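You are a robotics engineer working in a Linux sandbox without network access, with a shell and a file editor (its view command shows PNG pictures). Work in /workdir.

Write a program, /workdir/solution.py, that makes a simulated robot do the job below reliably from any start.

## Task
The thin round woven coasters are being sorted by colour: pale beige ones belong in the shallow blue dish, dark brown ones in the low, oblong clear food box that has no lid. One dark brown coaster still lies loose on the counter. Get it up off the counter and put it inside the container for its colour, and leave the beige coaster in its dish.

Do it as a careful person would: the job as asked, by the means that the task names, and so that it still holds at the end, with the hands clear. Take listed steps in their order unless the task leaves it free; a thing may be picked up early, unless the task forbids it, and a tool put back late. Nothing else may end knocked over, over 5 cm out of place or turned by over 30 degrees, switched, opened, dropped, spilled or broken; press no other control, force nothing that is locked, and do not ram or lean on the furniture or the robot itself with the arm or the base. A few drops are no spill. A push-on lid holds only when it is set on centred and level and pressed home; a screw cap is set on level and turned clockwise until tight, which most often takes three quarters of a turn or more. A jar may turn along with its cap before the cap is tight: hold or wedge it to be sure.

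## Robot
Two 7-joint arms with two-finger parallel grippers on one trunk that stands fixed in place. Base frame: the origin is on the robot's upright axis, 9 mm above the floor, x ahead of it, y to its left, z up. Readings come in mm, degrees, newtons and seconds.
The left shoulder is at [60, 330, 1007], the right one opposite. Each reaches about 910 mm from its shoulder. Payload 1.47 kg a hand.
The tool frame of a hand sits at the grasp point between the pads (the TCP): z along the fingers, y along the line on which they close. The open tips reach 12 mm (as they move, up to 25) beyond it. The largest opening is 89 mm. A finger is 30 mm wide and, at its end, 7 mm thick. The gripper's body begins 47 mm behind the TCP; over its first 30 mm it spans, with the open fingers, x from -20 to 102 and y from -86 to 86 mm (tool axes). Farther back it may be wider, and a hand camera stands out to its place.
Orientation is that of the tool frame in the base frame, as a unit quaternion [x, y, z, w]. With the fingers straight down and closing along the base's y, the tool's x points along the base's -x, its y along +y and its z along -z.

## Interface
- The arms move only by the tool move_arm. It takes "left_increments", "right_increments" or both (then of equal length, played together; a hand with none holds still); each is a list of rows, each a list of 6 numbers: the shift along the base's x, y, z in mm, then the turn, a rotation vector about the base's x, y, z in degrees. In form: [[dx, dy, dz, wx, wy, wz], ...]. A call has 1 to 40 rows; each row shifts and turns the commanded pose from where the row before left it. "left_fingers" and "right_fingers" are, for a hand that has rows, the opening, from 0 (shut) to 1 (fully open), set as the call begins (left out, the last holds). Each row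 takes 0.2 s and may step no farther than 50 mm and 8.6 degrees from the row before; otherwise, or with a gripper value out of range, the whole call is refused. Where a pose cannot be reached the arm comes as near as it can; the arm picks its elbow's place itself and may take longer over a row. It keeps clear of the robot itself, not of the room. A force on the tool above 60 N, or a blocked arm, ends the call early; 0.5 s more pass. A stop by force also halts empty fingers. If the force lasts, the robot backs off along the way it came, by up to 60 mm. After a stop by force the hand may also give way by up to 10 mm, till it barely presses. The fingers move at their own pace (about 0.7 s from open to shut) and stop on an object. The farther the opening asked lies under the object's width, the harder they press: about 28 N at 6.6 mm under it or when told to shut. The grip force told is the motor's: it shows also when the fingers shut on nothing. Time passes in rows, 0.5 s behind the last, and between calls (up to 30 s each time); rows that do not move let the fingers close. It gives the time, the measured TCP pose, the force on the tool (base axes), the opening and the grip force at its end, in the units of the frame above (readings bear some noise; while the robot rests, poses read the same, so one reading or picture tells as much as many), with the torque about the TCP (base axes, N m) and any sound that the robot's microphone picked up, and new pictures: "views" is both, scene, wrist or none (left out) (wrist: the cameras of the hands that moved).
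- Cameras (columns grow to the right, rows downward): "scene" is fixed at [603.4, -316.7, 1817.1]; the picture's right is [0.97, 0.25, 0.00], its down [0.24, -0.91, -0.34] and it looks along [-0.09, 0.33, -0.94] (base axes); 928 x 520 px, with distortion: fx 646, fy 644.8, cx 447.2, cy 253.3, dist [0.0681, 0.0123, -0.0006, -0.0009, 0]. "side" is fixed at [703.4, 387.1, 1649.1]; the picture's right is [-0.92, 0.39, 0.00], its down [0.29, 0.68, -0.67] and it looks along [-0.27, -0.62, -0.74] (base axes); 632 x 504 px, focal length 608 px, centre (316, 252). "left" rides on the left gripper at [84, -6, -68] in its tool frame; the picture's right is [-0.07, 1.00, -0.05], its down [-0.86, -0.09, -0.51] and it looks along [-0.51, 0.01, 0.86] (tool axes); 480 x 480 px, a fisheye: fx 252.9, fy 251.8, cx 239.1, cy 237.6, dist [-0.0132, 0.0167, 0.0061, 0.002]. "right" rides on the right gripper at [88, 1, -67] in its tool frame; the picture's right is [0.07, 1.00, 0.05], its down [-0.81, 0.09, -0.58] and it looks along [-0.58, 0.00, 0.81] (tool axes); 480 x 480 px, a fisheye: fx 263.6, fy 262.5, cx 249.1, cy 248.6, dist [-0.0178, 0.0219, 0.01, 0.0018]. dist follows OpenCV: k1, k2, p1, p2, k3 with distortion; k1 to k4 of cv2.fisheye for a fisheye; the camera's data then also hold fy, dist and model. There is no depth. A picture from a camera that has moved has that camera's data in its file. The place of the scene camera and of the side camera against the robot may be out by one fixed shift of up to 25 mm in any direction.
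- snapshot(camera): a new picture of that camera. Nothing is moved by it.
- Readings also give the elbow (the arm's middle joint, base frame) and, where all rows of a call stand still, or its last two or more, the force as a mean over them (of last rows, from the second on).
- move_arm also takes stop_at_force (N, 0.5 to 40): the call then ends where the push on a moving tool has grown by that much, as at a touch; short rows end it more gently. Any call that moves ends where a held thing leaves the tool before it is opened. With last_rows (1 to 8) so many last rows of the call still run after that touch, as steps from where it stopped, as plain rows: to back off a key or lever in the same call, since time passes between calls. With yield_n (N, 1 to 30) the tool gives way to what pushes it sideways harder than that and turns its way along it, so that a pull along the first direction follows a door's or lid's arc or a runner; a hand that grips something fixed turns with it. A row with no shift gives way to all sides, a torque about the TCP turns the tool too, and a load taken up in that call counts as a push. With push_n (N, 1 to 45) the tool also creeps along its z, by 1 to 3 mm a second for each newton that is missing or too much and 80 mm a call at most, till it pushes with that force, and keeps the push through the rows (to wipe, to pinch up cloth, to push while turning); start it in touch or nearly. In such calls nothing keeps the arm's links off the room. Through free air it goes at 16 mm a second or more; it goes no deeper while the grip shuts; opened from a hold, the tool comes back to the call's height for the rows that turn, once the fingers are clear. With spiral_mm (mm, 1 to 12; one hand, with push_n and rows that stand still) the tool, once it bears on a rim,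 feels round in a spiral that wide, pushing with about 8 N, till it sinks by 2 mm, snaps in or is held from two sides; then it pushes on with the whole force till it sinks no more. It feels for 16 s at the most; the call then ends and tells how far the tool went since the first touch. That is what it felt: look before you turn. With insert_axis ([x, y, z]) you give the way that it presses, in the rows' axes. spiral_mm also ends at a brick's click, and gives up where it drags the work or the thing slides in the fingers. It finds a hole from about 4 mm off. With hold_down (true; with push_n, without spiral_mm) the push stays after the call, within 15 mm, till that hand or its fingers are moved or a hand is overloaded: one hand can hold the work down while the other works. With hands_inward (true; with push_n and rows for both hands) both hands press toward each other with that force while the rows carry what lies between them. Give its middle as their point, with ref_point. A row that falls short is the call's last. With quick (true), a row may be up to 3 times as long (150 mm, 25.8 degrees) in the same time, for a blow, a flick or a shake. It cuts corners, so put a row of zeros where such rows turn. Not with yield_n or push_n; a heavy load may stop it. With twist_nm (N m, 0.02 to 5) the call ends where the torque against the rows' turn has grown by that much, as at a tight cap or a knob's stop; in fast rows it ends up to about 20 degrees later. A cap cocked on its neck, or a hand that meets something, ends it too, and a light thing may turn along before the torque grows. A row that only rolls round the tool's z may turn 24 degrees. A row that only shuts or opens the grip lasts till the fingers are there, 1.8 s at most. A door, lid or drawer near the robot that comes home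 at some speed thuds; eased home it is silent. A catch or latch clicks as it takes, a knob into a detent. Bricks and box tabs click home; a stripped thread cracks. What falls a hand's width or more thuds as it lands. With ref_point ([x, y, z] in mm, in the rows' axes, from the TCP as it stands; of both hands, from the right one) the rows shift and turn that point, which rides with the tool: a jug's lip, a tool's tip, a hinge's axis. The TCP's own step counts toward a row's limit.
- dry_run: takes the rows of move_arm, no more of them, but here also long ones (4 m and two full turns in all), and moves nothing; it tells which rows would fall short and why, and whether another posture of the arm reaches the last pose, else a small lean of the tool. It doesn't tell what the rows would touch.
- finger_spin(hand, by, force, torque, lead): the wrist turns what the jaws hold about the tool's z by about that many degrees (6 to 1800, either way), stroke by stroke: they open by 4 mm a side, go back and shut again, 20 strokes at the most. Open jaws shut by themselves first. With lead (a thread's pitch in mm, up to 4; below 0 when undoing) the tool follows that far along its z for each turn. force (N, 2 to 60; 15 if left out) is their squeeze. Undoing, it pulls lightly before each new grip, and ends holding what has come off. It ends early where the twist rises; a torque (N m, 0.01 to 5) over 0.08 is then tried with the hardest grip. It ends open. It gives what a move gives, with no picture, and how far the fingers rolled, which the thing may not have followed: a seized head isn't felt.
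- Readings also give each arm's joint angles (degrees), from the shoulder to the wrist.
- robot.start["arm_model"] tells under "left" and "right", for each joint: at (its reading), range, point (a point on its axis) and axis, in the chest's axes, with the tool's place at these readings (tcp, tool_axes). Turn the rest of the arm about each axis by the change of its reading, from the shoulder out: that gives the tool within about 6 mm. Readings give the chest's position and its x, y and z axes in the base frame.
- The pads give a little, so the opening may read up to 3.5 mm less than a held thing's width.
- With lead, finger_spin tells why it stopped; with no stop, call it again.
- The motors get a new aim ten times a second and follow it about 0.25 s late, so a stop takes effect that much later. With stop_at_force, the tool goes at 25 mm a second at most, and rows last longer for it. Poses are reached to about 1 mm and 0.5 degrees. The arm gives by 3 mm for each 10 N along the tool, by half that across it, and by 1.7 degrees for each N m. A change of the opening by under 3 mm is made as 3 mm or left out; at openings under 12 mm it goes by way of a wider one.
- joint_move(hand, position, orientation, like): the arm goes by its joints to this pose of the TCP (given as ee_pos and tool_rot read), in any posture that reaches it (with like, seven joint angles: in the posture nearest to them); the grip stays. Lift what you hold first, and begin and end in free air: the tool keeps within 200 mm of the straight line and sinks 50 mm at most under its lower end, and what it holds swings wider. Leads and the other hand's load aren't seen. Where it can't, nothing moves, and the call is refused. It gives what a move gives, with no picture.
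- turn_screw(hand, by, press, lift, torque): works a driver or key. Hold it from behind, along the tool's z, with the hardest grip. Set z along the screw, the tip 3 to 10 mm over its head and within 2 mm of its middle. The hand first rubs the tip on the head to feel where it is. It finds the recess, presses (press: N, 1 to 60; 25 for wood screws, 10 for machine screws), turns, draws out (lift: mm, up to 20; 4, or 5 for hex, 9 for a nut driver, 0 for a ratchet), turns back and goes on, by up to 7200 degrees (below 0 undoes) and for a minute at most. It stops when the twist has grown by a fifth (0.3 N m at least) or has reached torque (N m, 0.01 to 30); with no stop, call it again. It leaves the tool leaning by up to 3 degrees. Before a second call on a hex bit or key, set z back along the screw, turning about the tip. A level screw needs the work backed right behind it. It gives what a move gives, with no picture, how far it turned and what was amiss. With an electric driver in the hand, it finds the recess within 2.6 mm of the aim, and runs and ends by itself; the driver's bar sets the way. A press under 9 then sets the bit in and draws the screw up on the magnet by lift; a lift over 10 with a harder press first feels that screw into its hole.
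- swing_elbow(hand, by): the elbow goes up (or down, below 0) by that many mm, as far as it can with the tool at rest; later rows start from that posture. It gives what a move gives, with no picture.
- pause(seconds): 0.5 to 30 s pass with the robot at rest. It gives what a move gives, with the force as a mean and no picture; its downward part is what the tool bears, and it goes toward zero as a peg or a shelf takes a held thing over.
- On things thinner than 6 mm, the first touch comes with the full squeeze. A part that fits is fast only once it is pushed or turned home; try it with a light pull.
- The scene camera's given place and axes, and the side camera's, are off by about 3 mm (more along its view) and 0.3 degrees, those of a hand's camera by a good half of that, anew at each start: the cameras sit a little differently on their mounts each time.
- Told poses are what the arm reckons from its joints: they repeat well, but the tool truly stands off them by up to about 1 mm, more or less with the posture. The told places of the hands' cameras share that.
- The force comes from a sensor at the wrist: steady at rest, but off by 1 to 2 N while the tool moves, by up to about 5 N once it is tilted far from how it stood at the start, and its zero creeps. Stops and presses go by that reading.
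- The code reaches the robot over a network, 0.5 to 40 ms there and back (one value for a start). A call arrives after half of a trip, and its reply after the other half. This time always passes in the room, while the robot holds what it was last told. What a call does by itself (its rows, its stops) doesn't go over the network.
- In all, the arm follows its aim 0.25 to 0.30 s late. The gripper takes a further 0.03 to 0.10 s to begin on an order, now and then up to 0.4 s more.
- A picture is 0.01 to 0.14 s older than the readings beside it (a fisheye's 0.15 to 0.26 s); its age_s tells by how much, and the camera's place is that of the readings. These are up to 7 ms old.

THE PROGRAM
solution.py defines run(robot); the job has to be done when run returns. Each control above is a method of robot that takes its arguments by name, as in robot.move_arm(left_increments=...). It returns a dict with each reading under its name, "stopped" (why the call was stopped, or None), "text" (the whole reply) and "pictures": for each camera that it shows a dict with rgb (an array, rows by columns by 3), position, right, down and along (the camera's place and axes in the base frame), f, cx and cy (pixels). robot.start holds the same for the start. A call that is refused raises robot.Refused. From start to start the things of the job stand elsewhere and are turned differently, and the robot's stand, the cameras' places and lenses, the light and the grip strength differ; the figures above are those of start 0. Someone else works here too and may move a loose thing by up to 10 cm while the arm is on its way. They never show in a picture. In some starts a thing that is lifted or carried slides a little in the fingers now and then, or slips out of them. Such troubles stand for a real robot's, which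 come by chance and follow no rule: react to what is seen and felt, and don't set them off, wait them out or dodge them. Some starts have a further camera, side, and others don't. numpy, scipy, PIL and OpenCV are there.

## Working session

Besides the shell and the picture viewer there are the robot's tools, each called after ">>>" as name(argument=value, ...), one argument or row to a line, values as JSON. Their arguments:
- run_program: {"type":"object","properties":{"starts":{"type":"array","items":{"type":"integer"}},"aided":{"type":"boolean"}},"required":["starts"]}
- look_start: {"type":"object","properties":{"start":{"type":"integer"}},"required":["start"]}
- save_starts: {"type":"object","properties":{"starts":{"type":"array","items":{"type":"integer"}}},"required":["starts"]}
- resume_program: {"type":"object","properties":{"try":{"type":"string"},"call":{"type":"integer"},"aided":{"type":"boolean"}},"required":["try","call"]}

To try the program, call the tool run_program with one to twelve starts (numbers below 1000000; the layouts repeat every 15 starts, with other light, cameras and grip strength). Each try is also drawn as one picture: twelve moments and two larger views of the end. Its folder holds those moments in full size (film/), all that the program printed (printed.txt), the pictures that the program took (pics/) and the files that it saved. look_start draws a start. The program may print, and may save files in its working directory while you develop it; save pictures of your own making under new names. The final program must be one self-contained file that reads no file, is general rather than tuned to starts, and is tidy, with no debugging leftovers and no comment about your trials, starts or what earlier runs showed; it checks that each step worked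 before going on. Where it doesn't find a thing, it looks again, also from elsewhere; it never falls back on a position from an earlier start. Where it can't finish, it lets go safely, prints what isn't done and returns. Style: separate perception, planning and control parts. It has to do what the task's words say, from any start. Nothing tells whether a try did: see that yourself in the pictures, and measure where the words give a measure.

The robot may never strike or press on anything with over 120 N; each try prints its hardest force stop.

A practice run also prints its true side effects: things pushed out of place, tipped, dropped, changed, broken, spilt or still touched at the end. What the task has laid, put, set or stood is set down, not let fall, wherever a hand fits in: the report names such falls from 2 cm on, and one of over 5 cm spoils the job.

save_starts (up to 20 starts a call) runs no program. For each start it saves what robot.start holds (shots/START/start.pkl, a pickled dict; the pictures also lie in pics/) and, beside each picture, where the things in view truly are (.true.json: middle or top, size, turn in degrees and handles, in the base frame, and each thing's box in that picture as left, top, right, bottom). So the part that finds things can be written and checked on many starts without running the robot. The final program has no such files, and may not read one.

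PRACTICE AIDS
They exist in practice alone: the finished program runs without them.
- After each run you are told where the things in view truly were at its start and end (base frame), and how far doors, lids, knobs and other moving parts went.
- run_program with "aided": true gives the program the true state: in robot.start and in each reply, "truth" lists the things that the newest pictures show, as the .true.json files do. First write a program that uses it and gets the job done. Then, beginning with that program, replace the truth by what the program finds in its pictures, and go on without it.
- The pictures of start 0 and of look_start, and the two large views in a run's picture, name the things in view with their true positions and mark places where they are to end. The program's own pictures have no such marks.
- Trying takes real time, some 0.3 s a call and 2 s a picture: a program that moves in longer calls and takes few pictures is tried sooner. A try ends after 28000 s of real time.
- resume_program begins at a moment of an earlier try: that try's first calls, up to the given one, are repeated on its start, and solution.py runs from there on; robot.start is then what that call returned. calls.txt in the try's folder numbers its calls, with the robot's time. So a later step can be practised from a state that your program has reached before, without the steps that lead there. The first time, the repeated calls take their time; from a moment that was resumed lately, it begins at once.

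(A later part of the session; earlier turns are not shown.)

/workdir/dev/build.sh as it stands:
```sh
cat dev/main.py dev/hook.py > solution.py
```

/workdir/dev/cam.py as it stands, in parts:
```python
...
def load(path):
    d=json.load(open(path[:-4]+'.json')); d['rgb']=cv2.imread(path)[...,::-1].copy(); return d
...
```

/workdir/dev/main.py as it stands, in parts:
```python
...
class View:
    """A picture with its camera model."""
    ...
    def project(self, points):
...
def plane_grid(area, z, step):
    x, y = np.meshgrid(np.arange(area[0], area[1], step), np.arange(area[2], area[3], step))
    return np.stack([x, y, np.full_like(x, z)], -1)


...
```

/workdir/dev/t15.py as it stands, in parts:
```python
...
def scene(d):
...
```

```bash
cd /workdir && python3 dev/sum.py 025; cat runs/025_start34/trace.txt | cut -c1-170 | tail -62
```

```text
025_start28 L13 l survey push pick place! free put_back pick place free  coaster[604.0, 152.0]->[599.0, 223.0] end[-1.  1.  3.] | 
025_start29 L14 r survey push pick place! free put_back pick place free  coaster[641.0, 94.0]->[690.0, 60.0] coaster[690.0, 60.0]->[680.0, 53.0] end[-1.  0.  3.] | 
025_start31 L1 l survey push pick place! free put_back pick STOP: the held thing left the tool; the comma place! put_back pick place free  coaster[600.0, 250.0]->[596.0, 299.0] coaster[596.0, 299.0]->[580.0, 298.0] coaster[580.0, 298.0]->[631.0, 218.0] end[-1.  2.  3.] | 
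025_start34 L4 rlr survey push pick place! free put_back pick place free  coaster[680.0, 101.0]->[629.0, 60.0] end[ 6. -5.  3.] | 
025_start39 L9 l survey push pick place! free put_back pick place free  coaster[779.0, 96.0]->[710.0, 95.0] end[-1.  0.  3.] | 
025_start40 L10 l survey push pick place! free put_back pick place free  coaster[811.0, 138.0]->[745.0, 126.0] end[1. 0. 3.] | 
       true box [750.0, -74.0, 933.0] -37.0
  81.7 track_coaster  -> ([700.68, -141.49, 1034.63], [0.1, 0.13, 0.99]) [0.10s]
       load [-14.57, 0.0, 7.26] tilt 25.0 camera [-0.61, -0.46, 1.33]
  81.7 find_box  -> (0.91, Box[750.4 -71.5 927.5] 142.9) [0.13s]
  81.7 place  -> False [0.26s]
  84.8 move (Pose[ 625.7   59.9 1013.4] y-14 p25 r0, 20) -> True [0.00s]
  88.6 move (Pose[625.7  59.9 931.7] y-14 p25 r0){'stop_at_force': 3} -> True [0.00s]
       fingers 1.0 88.7 0.0
  90.7 move (Pose[625.   59.5 940.4] y-13 p25 r0) -> True [0.00s]
       fingers 0.88 77.9 0.1
       fingers 1.0 88.7 0.0
  93.7 let_go  -> None [0.01s]
  93.7 put_back  -> None [0.02s]
  95.5 move (Pose[ 625.3   59.3 1012.1] y-13 p25 r0){'step': 12} -> True [0.00s]
  97.6 move (Pose[ 555.3   11.1 1022. ] y35 p15 r0, 30) -> True [0.00s]
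       true coaster [620.0, 60.0, 932.0] tilt 0
       true box [750.0, -74.0, 933.0] -37.0
  98.3 find_coaster  -> [621.78, 62.17, 933.96] [0.02s]
       hand right
  98.3 choose  -> (Pose[653.2  68.2 928.8] y11 p25 r0, Pose[753.4 -67.6 948.3] y53 p25 r-0) [0.18s]
 100.2 move (Pose[ 653.2   68.2 1012. ] y11 p25 r0, 30) -> True [0.00s]
       true coaster [620.0, 60.0, 932.0] tilt 0
       true box [750.0, -74.0, 933.0] -37.0
 101.0 find_coaster  -> [622.61, 61.32, 934.99] [0.02s]
 101.0 approach  -> Pose[654.   67.4 928.8] y11 p25 r0 [0.04s]
 104.4 move (Pose[654.   67.4 940.8] y11 p25 r0){'stop_at_force': 4} -> True [0.00s]
       STOP stopped in row 9 (right hand): the force on the tool changed by as much as was asked; the commanded pose now l [([661.9, 69.6, 946.2], [-1.1, -0.1, 0.9], [-0.
 106.7 move (Pose[654.   67.4 916.8] y11 p25 r0){'step': 2, 'stop_at_force': 3} -> False [0.00s]
       true coaster [620.0, 60.0, 932.0] tilt 0
       true box [750.0, -74.0, 933.0] -37.0
 107.4 track_coaster  -> ([622.6, 61.11, 934.61], [0.0, 0.0, 1.0]) [0.00s]
 108.2 move (Pose[653.6  67.9 929.9] y11 p25 r0) -> True [0.00s]
 110.7 move (Pose[616.7  60.  929.9] y11 p25 r0){'step': 4} -> True [0.00s]
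       fingers 0.88 88.7 24.5
 112.2 pick  -> True [0.03s]
 114.3 move (Pose[ 617.3   59.4 1013.3] y11 p25 r-0){'step': 12} -> True [0.00s]
 117.2 move (Pose[ 699.1 -139.3 1030. ] y53 p15 r0, 20) -> True [0.00s]
       true coaster [697.0, -141.0, 1031.0] tilt 10
       true box [750.0, -74.0, 933.0] -37.0
 117.9 track_coaster  -> ([699.2, -138.49, 1034.51], [0.11, 0.14, 0.98]) [0.09s]
       load [-13.38, -0.0, 6.85] tilt 25.0 camera [-0.44, -0.7, 0.96]
 117.9 find_box  -> (0.90, Box[750.4 -71.4 927.9] 142.9) [0.13s]
 120.6 move (Pose[ 756.9  -75.9 1020.2] y53 p23 r-9, 20) -> True [0.00s]
       true coaster [755.0, -79.0, 1022.0] tilt 9
       true box [750.0, -74.0, 933.0] -37.0
 121.3 track_coaster  -> ([755.55, -76.04, 1025.83], [-0.1, 0.13, 0.99]) [0.08s]
       load [-13.38, 0.0, 6.76] tilt 25.0 camera [-0.44, -0.52, 0.96]
 122.9 move (Pose[ 756.9  -75.9 1020.2] y53 p23 r-9){'step': 10} -> True [0.00s]
 126.5 move (Pose[756.9 -75.9 945.9] y53 p15 r-4){'stop_at_force': 4} -> True [0.00s]
 126.5 place  -> True [0.43s]
       fingers 1.0 88.7 0.2
 128.6 move (Pose[757.  -76.  954.6] y53 p15 r-4) -> True [0.00s]
       fingers 0.88 77.9 0.1
       fingers 1.0 88.7 0.0
 131.6 let_go  -> None [0.01s]
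 133.4 move (Pose[ 756.8  -75.5 1020.3] y53 p23 r-9){'step': 12} -> True [0.00s]
 135.3 move (Pose[ 670.8 -101.2 1022.2] y21 p15 r0, 30) -> True [0.00s]
       true coaster [756.0, -79.0, 936.0] tilt 0
       true box [750.0, -74.0, 933.0] -37.0
 136.0 find_box  -> (1.00, Box[751.2 -72.5 927.7] 142.8) [0.13s]
 136.0 find_coaster  -> [757.72, -77.47, 938.43] [0.02s]
 139.3 move (Pose[ 430. -330. 1207.] y0 p55 r0, 30) -> True [0.00s]
```

View /workdir/runs/025_start34/film.png

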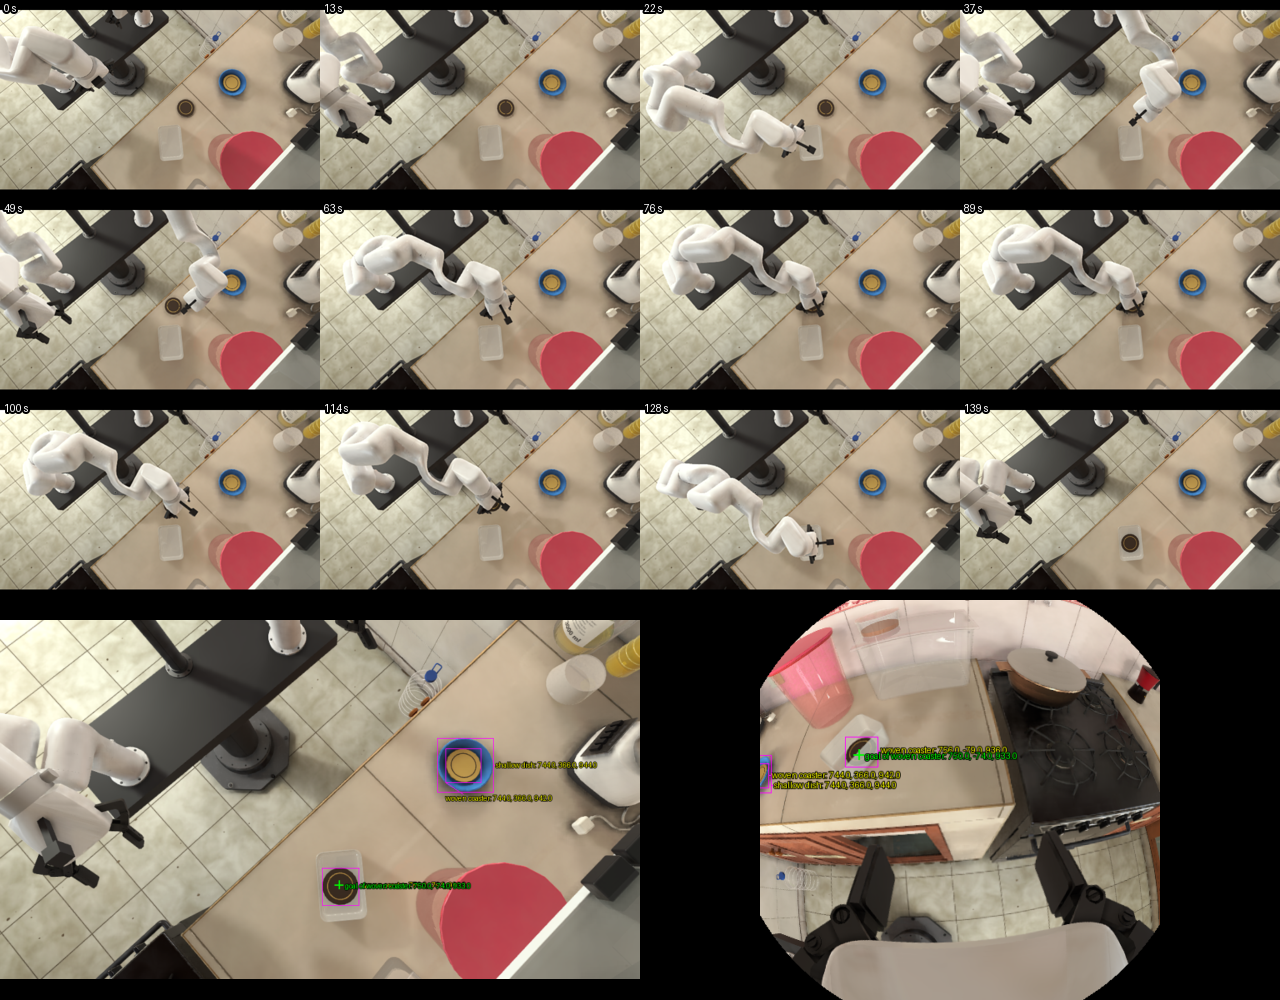

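```bash
cd /workdir && grep -v "true box" runs/025_start31/trace.txt | grep -v "699.0, 495" | cut -c1-200 | sed -n 14,125p; cat runs/025_start31/printed.txt
```

```text
  20.9 move (Pose[ 597.9  121.  1022.7] y-21 p15 r0, 30) -> True [0.01s]
       true coaster [600.0, 250.0, 932.0] tilt 0
  21.6 find_box  -> (0.69, Box[669.   94.6 928. ] 7.4) [0.16s]
  23.6 move (Pose[ 519.   262.3 1021.1] y-8 p15 r0, 30) -> True [0.00s]
       true coaster [600.0, 250.0, 932.0] tilt 0
  24.3 find_coaster  -> [601.38, 249.12, 934.7] [0.03s]
  24.3 survey  -> True [3.69s]
       hand left
  24.3 choose  -> (Pose[600.1 195.5 938.6] y-80 p35 r0, Pose[600.1 276.5 938.6] y-80 p35 r0) [0.10s]
       fingers 0.0 0.0 22.5
  32.2 move (Pose[ 600.1  195.5 1021.9] y-80 p35 r0, 30) -> True [0.00s]
  35.6 move (Pose[600.1 195.5 950.6] y-80 p35 r0){'stop_at_force': 4} -> True [0.00s]
       STOP stopped in row 8 (left hand): the force on the tool changed by as much as was asked; the commanded pose now li [([600.8, 190.5, 957.8], [0.2, -0.1, 1.1], [0.04, 0.04, -0.04])]
  37.8 move (Pose[600.1 195.5 926.6] y-80 p35 r0){'step': 2, 'stop_at_force': 3} -> False [0.00s]
  38.5 move (Pose[599.8 195.8 940.6] y-80 p35 r-0) -> True [0.00s]
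       STOP stopped in row 15 (left hand): the force on the tool changed by as much as was asked; the commanded pose now l [([600.7, 249.6, 959.0], [0.1, -0.1, 0.4], [0.05, 0.02, 0.0])]
  42.0 move (Pose[600.  276.7 940.2] y-80 p35 r-0){'step': 5, 'stop_at_force': 6} -> False [0.00s]
  42.7 move (Pose[599.7 246.8 940.6] y-80 p35 r-0) -> True [0.00s]
  44.7 move (Pose[ 600.3  247.7 1021.9] y-80 p35 r-0){'step': 12} -> True [0.00s]
  47.8 move (Pose[ 516.4  316.6 1021.1] y-2 p15 r0, 30) -> True [0.00s]
       fingers 1.0 88.8 0.0
       true coaster [596.0, 299.0, 932.0] tilt 0
  50.5 find_coaster  -> [597.43, 298.07, 934.55] [0.02s]
  50.5 push  -> None [0.08s]
       hand left
  50.5 choose  -> (Pose[629.4 296.2 928. ] y-3 p10 r0, Pose[669.6  89.6 943. ] y-83 p10 r0) [0.37s]
  52.6 move (Pose[ 629.4  296.2 1011.1] y-3 p10 r0, 30) -> True [0.00s]
       true coaster [596.0, 299.0, 932.0] tilt 0
  53.3 find_coaster  -> [597.48, 298.23, 934.24] [0.02s]
  53.3 approach  -> Pose[629.4 296.3 928. ] y-3 p10 r0 [0.04s]
  56.7 move (Pose[629.4 296.3 940. ] y-3 p10 r0){'stop_at_force': 4} -> True [0.00s]
       STOP stopped in row 8 (left hand): the force on the tool changed by as much as was asked; the commanded pose now li [([642.1, 295.6, 944.2], [-0.4, -0.2, 0.9], [0.08, 0.0, 0.02])]
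  58.9 move (Pose[629.4 296.3 916. ] y-3 p10 r0){'step': 2, 'stop_at_force': 3} -> False [0.00s]
       true coaster [596.0, 299.0, 932.0] tilt 0
  59.7 track_coaster  -> ([597.11, 297.82, 934.45], [0.0, 0.0, 1.0]) [0.01s]
  60.5 move (Pose[629.4 296.4 930.8] y-3 p10 r0) -> True [0.00s]
  63.0 move (Pose[591.1 298.2 930.8] y-3 p10 r0){'step': 4} -> True [0.00s]
       fingers 0.88 88.8 24.6
  64.6 pick  -> True [0.03s]
  66.5 move (Pose[ 591.8  298.5 1013.9] y-3 p10 r-0){'step': 12} -> True [0.00s]
  69.4 move (Pose[ 658.   178.8 1028.3] y-83 p15 r0, 20) -> True [0.00s]
       true coaster [657.0, 182.0, 1028.0] tilt 5
  70.1 track_coaster  -> ([656.04, 181.95, 1032.95], [-0.01, 0.09, 1.0]) [0.10s]
       load [-16.67, 0.0, 6.16] tilt 10.0 camera [0.25, -1.46, -1.43]
  70.1 find_box  -> (0.68, Box[669.   95.6 929.2] 7.3) [0.15s]
  70.1 place  -> False [0.27s]
  73.1 move (Pose[ 591.1  298.2 1013.4] y-3 p10 r0, 20) -> True [0.01s]
  76.9 move (Pose[591.1 298.2 932.8] y-3 p10 r0){'stop_at_force': 3} -> True [0.01s]
       fingers 1.0 88.8 0.0
  79.2 move (Pose[591.5 297.8 941.9] y-3 p10 r0) -> True [0.00s]
       fingers 0.88 78.0 0.0
       fingers 1.0 88.8 0.0
  82.3 let_go  -> None [0.01s]
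  82.3 put_back  -> None [0.02s]
  84.1 move (Pose[ 591.4  297.9 1013. ] y-3 p10 r0){'step': 12} -> True [0.00s]
  85.4 move (Pose[ 506.5  303.  1023. ] y-3 p15 r0, 30) -> True [0.00s]
       true coaster [580.0, 298.0, 932.0] tilt 0
  86.2 find_coaster  -> [582.0, 299.05, 936.42] [0.02s]
       hand left
  86.2 choose  -> (Pose[610.4 284.3 929.9] y-27 p10 r0, Pose[669.6  90.7 944.9] y-83 p10 r0) [0.40s]
  88.0 move (Pose[ 610.4  284.3 1013. ] y-27 p10 r0, 30) -> True [0.00s]
       true coaster [580.0, 298.0, 932.0] tilt 0
  88.7 find_coaster  -> [582.09, 298.62, 935.81] [0.02s]
  88.7 approach  -> Pose[610.5 283.9 929.9] y-27 p10 r0 [0.04s]
  92.1 move (Pose[610.5 283.9 941.9] y-27 p10 r0){'stop_at_force': 4} -> True [0.00s]
       STOP stopped in row 8 (left hand): the force on the tool changed by as much as was asked; the commanded pose now li [([622.0, 278.0, 943.9], [0.1, 0.0, 0.9], [0.03, 0.03, 0.01])]
  94.3 move (Pose[610.5 283.9 917.9] y-27 p10 r0){'step': 2, 'stop_at_force': 3} -> False [0.00s]
       true coaster [580.0, 298.0, 932.0] tilt 0
  95.1 track_coaster  -> ([581.19, 298.74, 935.76], [0.0, 0.0, 1.0]) [0.00s]
  95.9 move (Pose[610.7 283.8 930.4] y-27 p10 r0) -> True [0.00s]
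  98.4 move (Pose[575.9 301.5 930.4] y-27 p10 r0){'step': 4} -> True [0.00s]
       fingers 0.88 88.8 24.4
 100.0 pick  -> True [0.03s]
 101.9 move (Pose[ 575.3  301.6 1013.9] y-28 p10 r-0){'step': 12} -> True [0.00s]
       STOP stopped in row 8 (left hand): the held thing left the tool; the commanded pose is now the measured one [([657.6, 170.5, 1042.7], [0.1, 0.0, 0.1], [0.03, 0.02, -0.01])]
 104.0 move (Pose[ 658.2  179.9 1027.8] y-83 p15 r0, 20) -> False [0.00s]
 104.0 place  -> False [0.01s]
       fingers 1.0 88.8 0.0
 105.5 put_back  -> None [0.00s]
 107.9 move (Pose[ 573.9  202.3 1022.6] y-14 p15 r0, 30) -> True [0.00s]
       true coaster [631.0, 218.0, 932.0] tilt 0
 108.7 find_coaster  -> [633.27, 217.76, 936.1] [0.02s]
       hand left
 108.7 choose  -> (Pose[642.7 248.4 929.5] y73 p0 r0, Pose[668.4 100.6 943.4] y97 p0 r-0) [0.38s]
 112.2 move (Pose[ 642.7  248.4 1012.5] y73 p0 r0, 30) -> True [0.00s]
       true coaster [631.0, 218.0, 932.0] tilt 0
 113.0 find_coaster  -> [631.87, 218.83, 935.2] [0.02s]
 113.0 approach  -> Pose[641.3 249.4 929.5] y73 p0 r0 [0.05s]
 116.4 move (Pose[641.3 249.4 941.5] y73 p0 r0){'stop_at_force': 4} -> True [0.00s]
       STOP stopped in row 9 (left hand): the force on the tool changed by as much as was asked; the commanded pose now li [([646.7, 263.8, 941.9], [0.4, 0.0, 1.2], [-0.03, -0.04, 0.02])]
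 118.7 move (Pose[641.3 249.4 917.5] y73 p0 r0){'step': 2, 'stop_at_force': 3} -> False [0.00s]
       true coaster [631.0, 218.0, 932.0] tilt 0
 119.5 track_coaster  -> ([631.51, 217.77, 935.31], [0.0, 0.0, 1.0]) [0.00s]
 120.2 move (Pose[642.1 249.5 930.7] y73 p0 r0) -> True [0.00s]
 122.8 move (Pose[629.7 212.  930.7] y73 p0 r0){'step': 4} -> True [0.00s]
       fingers 0.88 88.8 24.1
 124.3 pick  -> True [0.03s]
 126.3 move (Pose[ 629.   212.4 1014. ] y73 p-0 r-0){'step': 12} -> True [0.00s]
 128.8 move (Pose[ 642.5   25.7 1034.4] y97 p8 r-10, 20) -> True [0.00s]
       true coaster [642.0, 23.0, 1035.0] tilt 13
 129.6 track_coaster  -> ([641.76, 22.65, 1038.74], [-0.15, -0.16, 0.97]) [0.09s]
       load [-16.95, -0.0, 7.71] tilt -0.0 camera [0.2, -1.19, -1.7]
 129.6 find_box  -> (0.88, Box[667.9  96.5 930.4] 7.6) [0.14s]
 131.3 move (Pose[ 667.7   98.4 1014.6] y98 p0 r-0, 20) -> True [0.00s]
       true coaster [668.0, 97.0, 1015.0] tilt 1
 132.1 track_coaster  -> ([667.99, 97.15, 1018.48], [-0.0, 0.0, 1.0]) [0.09s]
       load [-17.29, 0.0, 8.15] tilt -0.0 camera [0.2, -1.17, -1.7]
 133.0 move (Pose[ 667.6   98.7 1015. ] y98 p0 r-0){'step': 10} -> True [0.00s]
 136.3 move (Pose[667.6  98.7 944.5] y98 p0 r-0){'stop_at_force': 4} -> True [0.00s]
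 136.3 place  -> True [0.53s]
       fingers 1.0 88.8 0.1
 138.4 move (Pose[667.4  99.3 953.3] y98 p0 r0) -> True [0.00s]
The dark coaster lies in the food box.
```

View /workdir/runs/025_start31/film.png

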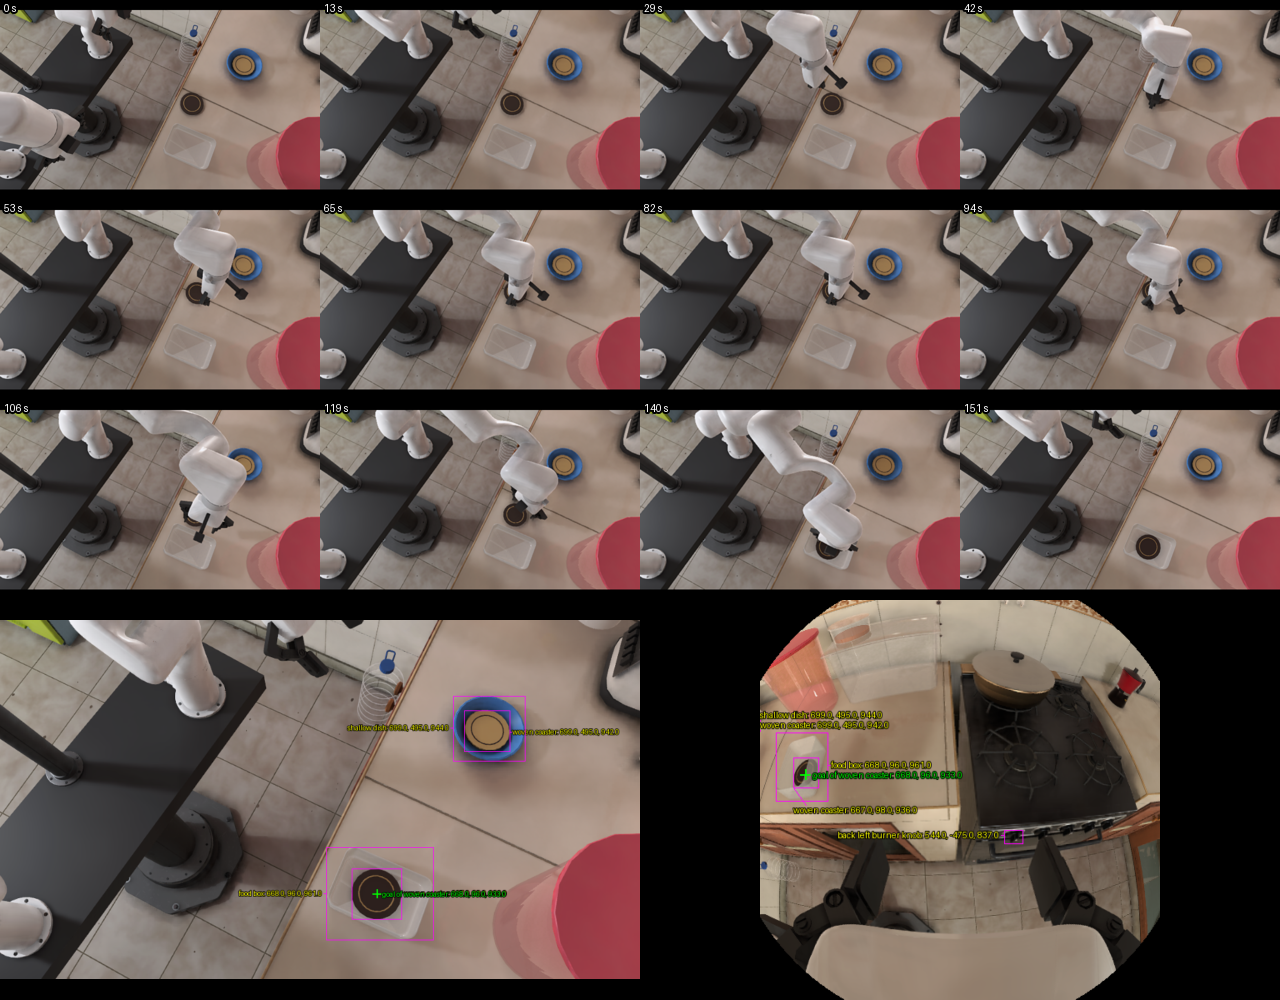

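```bash
cd /workdir && sh dev/build.sh
```

```text
(no output)
```

>>> run_program(
  starts=[31,36,37,41,43,45,46,48,50,51,52,54],
  aided=true,
)

```text
start 31: the program ran to its end; ended at 81 s after 42 calls; force stops 0; side effects: none; picture: runs/026_start31/film.png
truly, at the start (base frame, mm): woven coaster middle [600.0, 250.0, 932.0], turned 128.0 degrees; foodbox top [668.0, 96.0, 933.0], turned -173.0 degrees; food box middle [668.0, 96.0, 961.0], turned -173.0 degrees
truly, at the end (base frame, mm): woven coaster middle [668.0, 97.0, 936.0], turned 51.0 degrees; foodbox top [668.0, 96.0, 933.0], turned -173.0 degrees; woven coaster middle [699.0, 495.0, 942.0], turned -85.0 degrees; shallow dish middle [699.0, 495.0, 944.0], turned -85.0 degrees; back left burner knob middle [544.0, -475.0, 837.0], turned to 0.0 degrees (shut 0.0, open 180.0); food box middle [668.0, 96.0, 961.0], turned -173.0 degrees
truly, parts that move: back left burner knob turns from 0 (shut) to 180 (open) degrees: 0 at the start, 0 to 0 on the way, 0 at the end
The dark coaster lies in the food box.

start 36: the program ran to its end; ended at 67 s after 33 calls; force stops 0; side effects: none; picture: runs/026_start36/film.png
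truly, at the start (base frame, mm): woven coaster middle [653.0, 214.0, 924.0], turned -168.0 degrees; foodbox top [706.0, 35.0, 925.0], turned -52.0 degrees
truly, at the end (base frame, mm): woven coaster middle [706.0, 35.0, 928.0], turned -95.0 degrees; foodbox top [706.0, 35.0, 925.0], turned -52.0 degrees; woven coaster middle [656.0, 488.0, 934.0], turned -84.0 degrees; shallow dish middle [656.0, 488.0, 936.0], turned -84.0 degrees; back left burner knob middle [524.0, -519.0, 829.0], turned to 0.0 degrees (shut 0.0, open 180.0)
truly, parts that move: back left burner knob turns from 0 (shut) to 180 (open) degrees: 0 at the start, 0 to 0 on the way, 0 at the end
The dark coaster lies in the food box.

start 37: the program ran to its end; ended at 63 s after 33 calls; force stops 0; side effects: none; picture: runs/026_start37/film.png
truly, at the start (base frame, mm): woven coaster middle [623.0, 135.0, 921.0], turned 84.0 degrees; foodbox top [612.0, -32.0, 922.0], turned 59.0 degrees; food box middle [612.0, -32.0, 951.0], turned 59.0 degrees
truly, at the end (base frame, mm): woven coaster middle [610.0, -31.0, 925.0], turned 14.0 degrees; foodbox top [612.0, -32.0, 922.0], turned 59.0 degrees; woven coaster middle [740.0, 392.0, 932.0], turned -95.0 degrees; shallow dish middle [740.0, 392.0, 933.0], turned -95.0 degrees
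The dark coaster lies in the food box.

start 41: the program ran to its end; ended at 67 s after 33 calls; force stops 0; side effects: none; picture: runs/026_start41/film.png
truly, at the start (base frame, mm): woven coaster middle [679.0, 104.0, 931.0], turned -176.0 degrees; foodbox top [711.0, -35.0, 932.0], turned -180.0 degrees
truly, at the end (base frame, mm): woven coaster middle [719.0, -35.0, 935.0], turned -173.0 degrees; foodbox top [711.0, -35.0, 932.0], turned -180.0 degrees
The dark coaster lies in the food box.

start 43: the program ran to its end; ended at 65 s after 33 calls; force stops 0; side effects: none; picture: runs/026_start43/film.png
truly, at the start (base frame, mm): woven coaster middle [604.0, 152.0, 926.0], turned -122.0 degrees; foodbox top [623.0, -4.0, 927.0], turned 5.0 degrees; food box middle [623.0, -4.0, 955.0], turned 5.0 degrees; woven coaster middle [666.0, 450.0, 936.0], turned -86.0 degrees; shallow dish middle [666.0, 450.0, 937.0], turned -86.0 degrees
truly, at the end (base frame, mm): woven coaster middle [623.0, -4.0, 930.0], turned -163.0 degrees; foodbox top [623.0, -4.0, 927.0], turned 5.0 degrees; woven coaster middle [666.0, 450.0, 936.0], turned -86.0 degrees; shallow dish middle [666.0, 450.0, 937.0], turned -86.0 degrees
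The dark coaster lies in the food box.

start 45: the program ran to its end; ended at 64 s after 33 calls; force stops 0; side effects: none; picture: runs/026_start45/film.png
truly, at the start (base frame, mm): woven coaster middle [762.0, -27.0, 914.0], turned -79.0 degrees; foodbox top [571.0, -172.0, 915.0], turned 126.0 degrees; food box middle [571.0, -172.0, 944.0], turned 126.0 degrees; clothes brush middle [350.0, 909.0, 976.0], turned -16.0 degrees; cooking oil bottle middle [751.0, 762.0, 1077.0], turned -75.0 degrees
truly, at the end (base frame, mm): woven coaster middle [569.0, -173.0, 918.0], turned -88.0 degrees; foodbox top [571.0, -172.0, 915.0], turned 126.0 degrees; food box middle [571.0, -172.0, 944.0], turned 126.0 degrees
The dark coaster lies in the food box.

start 46: the program ran to its end; ended at 66 s after 33 calls; force stops 0; side effects: none; picture: runs/026_start46/film.png
truly, at the start (base frame, mm): woven coaster middle [600.0, 250.0, 932.0], turned 128.0 degrees; foodbox top [668.0, 96.0, 933.0], turned -173.0 degrees; food box middle [668.0, 96.0, 961.0], turned -173.0 degrees
truly, at the end (base frame, mm): woven coaster middle [668.0, 96.0, 936.0], turned 41.0 degrees; foodbox top [668.0, 96.0, 933.0], turned -173.0 degrees; woven coaster middle [699.0, 495.0, 942.0], turned -85.0 degrees; shallow dish middle [699.0, 495.0, 944.0], turned -85.0 degrees; back left burner knob middle [544.0, -475.0, 837.0], turned to 0.0 degrees (shut 0.0, open 180.0); food box middle [668.0, 96.0, 961.0], turned -173.0 degrees
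truly, parts that move: back left burner knob turns from 0 (shut) to 180 (open) degrees: 0 at the start, 0 to 0 on the way, 0 at the end
The dark coaster lies in the food box.

start 48: the program ran to its end; ended at 67 s after 33 calls; force stops 0; side effects: none; picture: runs/026_start48/film.png
truly, at the start (base frame, mm): woven coaster middle [597.0, 258.0, 918.0], turned -171.0 degrees; foodbox top [648.0, -18.0, 919.0], turned -106.0 degrees; food box middle [648.0, -18.0, 947.0], turned -106.0 degrees
truly, at the end (base frame, mm): woven coaster middle [647.0, -18.0, 922.0], turned -117.0 degrees; foodbox top [648.0, -18.0, 919.0], turned -106.0 degrees; woven coaster middle [627.0, 397.0, 928.0], turned -88.0 degrees; shallow dish middle [627.0, 397.0, 930.0], turned -88.0 degrees; back left burner knob middle [471.0, -502.0, 823.0], turned to 0.0 degrees (shut 0.0, open 180.0)
truly, parts that move: back left burner knob turns from 0 (shut) to 180 (open) degrees: 0 at the start, 0 to 0 on the way, 0 at the end
The dark coaster lies in the food box.

start 50: the program ran to its end; ended at 66 s after 33 calls; force stops 0; side effects: none; picture: runs/026_start50/film.png
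truly, at the start (base frame, mm): woven coaster middle [607.0, 144.0, 925.0], turned -92.0 degrees; foodbox top [596.0, -119.0, 926.0], turned -4.0 degrees; food box middle [596.0, -119.0, 955.0], turned -4.0 degrees
truly, at the end (base frame, mm): woven coaster middle [595.0, -120.0, 929.0], turned -171.0 degrees; foodbox top [596.0, -119.0, 926.0], turned -4.0 degrees; food box middle [596.0, -119.0, 955.0], turned -4.0 degrees; woven coaster middle [707.0, 385.0, 936.0], turned -90.0 degrees; shallow dish middle [708.0, 385.0, 937.0], turned -90.0 degrees
truly, parts that move: igniter button slides from 0 (shut) to 4 (open) mm: -0 at the start, -0 to -0 on the way, -0 at the end
The dark coaster lies in the food box.

start 51: the program ran to its end; ended at 66 s after 33 calls; force stops 0; side effects: none; picture: runs/026_start51/film.png
truly, at the start (base frame, mm): woven coaster middle [653.0, 214.0, 924.0], turned -168.0 degrees; foodbox top [706.0, 35.0, 925.0], turned -52.0 degrees
truly, at the end (base frame, mm): woven coaster middle [709.0, 26.0, 928.0], turned -96.0 degrees; foodbox top [706.0, 35.0, 925.0], turned -52.0 degrees; woven coaster middle [656.0, 488.0, 934.0], turned -84.0 degrees; shallow dish middle [656.0, 488.0, 936.0], turned -84.0 degrees
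truly, parts that move: back left burner knob turns from 0 (shut) to 180 (open) degrees: 0 at the start, 0 to 0 on the way, 0 at the end
The dark coaster lies in the food box.

start 52: the program ran to its end; ended at 68 s after 37 calls; force stops 0; side effects: none; picture: runs/026_start52/film.png
truly, at the start (base frame, mm): woven coaster middle [623.0, 135.0, 921.0], turned 84.0 degrees; foodbox top [612.0, -32.0, 922.0], turned 59.0 degrees; food box middle [612.0, -32.0, 951.0], turned 59.0 degrees
truly, at the end (base frame, mm): woven coaster middle [612.0, -34.0, 925.0], turned 10.0 degrees; foodbox top [612.0, -32.0, 922.0], turned 59.0 degrees; woven coaster middle [740.0, 392.0, 932.0], turned -95.0 degrees; shallow dish middle [740.0, 392.0, 933.0], turned -95.0 degrees
The dark coaster lies in the food box.

start 54: the program ran to its end; ended at 70 s after 33 calls; force stops 0; side effects: none; picture: runs/026_start54/film.png
truly, at the start (base frame, mm): woven coaster middle [779.0, 96.0, 932.0], turned -124.0 degrees; foodbox top [641.0, -143.0, 933.0], turned -150.0 degrees; food box middle [641.0, -143.0, 962.0], turned -150.0 degrees
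truly, at the end (base frame, mm): woven coaster middle [641.0, -143.0, 936.0], turned 143.0 degrees; foodbox top [641.0, -143.0, 933.0], turned -150.0 degrees; food box middle [641.0, -143.0, 962.0], turned -150.0 degrees
truly, parts that move: blender pulse button slides from 0 (shut) to 4 (open) mm: -0 at the start, -0 to -0 on the way, -0 at the end; igniter button slides from 0 (shut) to 4 (open) mm: -0 at the start, -0 to -0 on the way, -0 at the end
The dark coaster lies in the food box.
```

```bash
cd /workdir; python3 dev/sum.py 026
```

```text
026_start31 L1 l survey pick! put_back pick place free  coaster[600.0, 250.0]->[624.0, 296.0] end[0. 1. 3.] | 
026_start36 L6 l survey pick place free  end[0. 0. 3.] | 
026_start37 L7 l survey pick place free  end[-2.  1.  3.] | 
026_start41 L11 l survey pick place free  end[8. 0. 3.] | 
026_start43 L13 l survey pick place free  end[0. 0. 3.] | 
026_start45 L0 r survey pick place free  end[-2. -1.  3.] | 
026_start46 L1 l survey pick place free  end[0. 0. 3.] | 
026_start48 L3 l survey pick place free  end[-1.  0.  3.] | 
026_start50 L5 l survey pick place free  end[-1. -1.  3.] | 
026_start51 L6 l survey pick place free  end[ 3. -9.  3.] | 
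026_start52 L7 l survey pick place STUCK free  end[ 0. -2.  3.] | 
026_start54 L9 l survey pick place free  end[0. 0. 3.] | 
```

```bash
cd /workdir && cat dev/data.py dev/t16.py; for d in runs/026_start* runs/011_start* runs/012_start*; do n=${d##*start}; echo "$d L$((n%15)) $(awk '/ pick  -> True/{f=1} / place /{f=0} f&&/ move /{print}' $d/trace.txt | sed -E 's/.*Pose\[ *([-0-9.]+) +([-0-9.]+) .*/(\1,\2)/' | tr '\n' ' ')"; done
```

```text
import pickle,glob,numpy as np,sys
sys.path.insert(0,'/workdir/dev')
import main as M
from scipy.spatial.transform import Rotation
def items(pats):
    for d in sorted(x for a in pats for x in glob.glob(f'/workdir/runs/{a}_start*')):
        try: log=pickle.load(open(d+'/log.pkl','rb'))
        except Exception: continue
        for k,r in enumerate(log[:14]):
            t=r.get('truth') or []
            if isinstance(t,dict): t=t.get('things',[])
            b=[x for x in t if x['name']=='foodbox']; c=[x for x in t if x['name']=='woven coaster' and x['centre'][1]<330]
            for cam,p in r['pictures'].items():
                pose=None
                if cam in('left','right'):
                    pose=M.Pose.of_tool(np.array(r[cam+'_ee_pos']),Rotation.from_quat(r[cam+'_tool_rot']).as_matrix(),0)
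                yield dict(run=d.split('/')[-1],k=k,cam=cam,pic=p,pose=pose,held=pose is not None and r[cam+'_finger_force']>6,
                  box=M.Box(np.array(b[0]['top'])-[0,0,4],b[0]['yaw']) if b else None,coaster=c[0] if c else None)
import sys; sys.path.insert(0,'/workdir/dev')
from t15 import *
ds={}
for d in sorted(x for a in sys.argv[1:] for x in glob.glob(f'/workdir/runs/{a}_start*')): ds.setdefault(int(d.split('start')[1])%15,d)
tiles=[]
for k in sorted(ds):
    views,box,c,T,cl=scene(ds[k])
    g=M.plane_grid(M.WORK_AREA,box.centre[2],4.0)
    im=np.full(g.shape,235,np.uint8)
    im[cl.maps['doubtful']==0]=(170,170,170); im[cl.maps['tall']==0]=(120,120,255); im[cl.maps['dish']==0]=(255,150,100)
    im=cv2.resize(im,None,fx=2,fy=2,interpolation=cv2.INTER_NEAREST)
    px=lambda p:(int((p[0]-480)/2+1),int((p[1]+500)/2+1))
    cv2.circle(im,px(T['shallow dish']['centre']),34,(0,0,0),1); cv2.circle(im,px(T['tall plastic tub']['centre']),53,(0,0,0),1); cv2.circle(im,px(c),22,(0,60,120),1)
    cv2.polylines(im,[np.array([px(box.centre+box.axes@[a*80,b*55,0]) for a,b in((1,1),(1,-1),(-1,-1),(-1,1))])],True,(0,140,0),1)
    im=np.ascontiguousarray(np.transpose(im,(1,0,2))[::-1,::-1]); cv2.putText(im,str(k),(5,310),0,0.8,(0,0,0),2); tiles.append(im)
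while len(tiles)%3: tiles.append(tiles[0]*0)
cv2.imwrite('/workdir/dev/v.png',np.vstack([np.hstack(tiles[i:i+3]) for i in range(0,len(tiles),3)]))
runs/026_start31 L1 (619.3,295.3) (657.6,177.7) (669.8,93.1) (669.8,93.2) (669.8,93.2) 
runs/026_start36 L6 (649.1,217.3) (639.4,-17.4) (708.9,36.9) (708.8,36.8) (708.8,36.8) 
runs/026_start37 L7 (618.7,131.2) (539.1,11.) (615.,-33.8) (614.8,-33.7) (614.8,-33.7) 
runs/026_start41 L11 (679.4,107.2) (713.,48.7) (718.7,-37.2) (717.8,-37.3) (717.8,-37.3) 
runs/026_start43 L13 (599.7,153.7) (615.5,78.) (621.7,-1.8) (621.7,-1.7) (621.7,-1.7) 
runs/026_start45 L0 (760.5,-29.6) (503.,-221.8) (567.8,-174.3) (568.3,-173.9) (568.3,-173.9) 
runs/026_start46 L1 (594.6,251.2) (659.,180.) (667.6,99.8) (667.6,99.8) (667.6,99.8) 
runs/026_start48 L3 (594.3,260.4) (566.3,2.7) (645.8,-18.1) (645.5,-18.) (645.5,-18.) 
runs/026_start50 L5 (603.5,145.1) (603.2,-36.) (596.,-121.6) (595.9,-121.8) (595.9,-121.8) 
runs/026_start51 L6 (648.5,215.9) (638.1,-19.5) (713.2,29.9) (713.3,29.9) (713.3,29.9) 
runs/026_start52 L7 (618.7,136.2) (542.4,12.) (614.8,-33.2) (615.,-33.3) (615.,-33.3) 
runs/026_start54 L9 (774.6,94.4) (599.6,-71.3) (646.3,-153.2) (646.4,-153.4) (646.4,-153.4) 
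runs/011_start0 L0 (758.4,-29.) (575.8,-167.1) (568.3,-172.7) (568.3,-172.7) 
runs/011_start12 L12 (620.4,213.6) (626.2,-16.6) (620.1,-7.9) (620.1,-7.9) 
runs/011_start13 L13 (604.,156.) (623.6,-7.7) (621.3,-1.7) (621.3,-1.7) 
runs/011_start14 L14 (637.8,91.1) (731.5,-184.4) (725.6,-175.8) (725.6,-175.8) 
runs/011_start15 L0 (760.5,-30.1) (573.2,-168.1) (566.7,-173.5) (566.7,-173.5) 
runs/011_start2 L2 (677.,144.2) (765.3,-87.7) (758.3,-84.6) (758.3,-84.6) 
runs/011_start4 L4 (671.9,101.5) (750.8,-71.) (752.6,-70.) (752.6,-70.) 
runs/011_start5 L5 (612.4,46.3) (596.1,-113.8) (593.3,-125.3) (593.3,-125.3) 
runs/011_start6 L6 (650.,210.3) (713.4,30.2) (706.2,25.7) (706.2,25.7) 
runs/011_start7 L7 (594.5,211.2) (616.4,-35.1) (614.,-34.5) (614.,-34.5) 
runs/011_start8 L8 (636.,151.1) (696.1,-123.3) (697.6,-122.6) (697.6,-122.6) 
runs/011_start9 L9 (775.4,93.6) (643.1,-147.8) (641.4,-147.2) (641.4,-147.2) 
runs/012_start16 L1 (595.2,253.1) (668.6,92.6) (668.7,96.2) (668.7,96.2) 
runs/012_start17 L2 (677.4,140.8) (765.7,-90.6) (758.5,-87.4) (758.5,-87.4) 
runs/012_start18 L3 (594.5,259.3) (653.2,-20.7) (648.4,-18.6) (648.4,-18.6) 
runs/012_start19 L4 
runs/012_start20 L5 (602.2,139.2) (594.3,-114.3) (594.2,-114.5) (594.2,-114.5) 
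runs/012_start21 L6 (648.8,210.2) (713.8,31.2) (706.8,28.3) (706.8,28.3) 
runs/012_start22 L7 
runs/012_start23 L8 (629.4,90.4) (697.3,-127.5) (696.8,-129.) (696.8,-129.) 
runs/012_start24 L9 (774.1,93.6) (643.4,-147.) (643.6,-147.1) (643.6,-147.1) 
runs/012_start25 L10 
runs/012_start26 L11 (679.8,103.5) (679.5,104.) (720.9,-42.6) (716.6,-37.2) (716.6,-37.2) 
runs/012_start44 L14 (609.6,28.5) (731.4,-183.8) (731.,-183.4) (731.,-183.4) 
```

```bash
cd /workdir && cat > dev/t19.py <<'E'
import sys,pickle,glob,json; sys.path.insert(0,'/workdir/dev')
import main as M, numpy as np, cv2
tiles=[]
for n in range(15):
    s=pickle.load(open(f'/workdir/shots/{n}/start.pkl','rb'))
    t=json.load(open(glob.glob(f'/workdir/shots/{n}/pics/*scene.true.json')[0]))
    t=t if isinstance(t,list) else t['things']
    b=[x for x in t if x['name']=='foodbox']
    z=b[0]['top'][2]-4 if b else 922
    p=s['pictures']['scene']; v=M.View(p)
    g=M.plane_grid((380,980,-350,550),z,2.5)
    im=cv2.remap(np.asarray(p['rgb']),v.project(g),None,cv2.INTER_LINEAR)[...,::-1].copy()
    for x in (450,500,550,600): cv2.line(im,(int((x-380)/2.5),0),(int((x-380)/2.5),400),(0,0,255) if x==500 else (0,200,0),1)
    im=np.ascontiguousarray(np.transpose(im,(1,0,2))[::-1,::-1]); cv2.putText(im,str(n),(5,25),0,0.8,(255,255,0),2); tiles.append(im)
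tiles.append(tiles[0]*0)
cv2.imwrite('/workdir/dev/v.png',np.vstack([np.hstack(tiles[i:i+4]) for i in range(0,16,4)]))
E
python3 dev/t19.py
```

```text
(no output)
```

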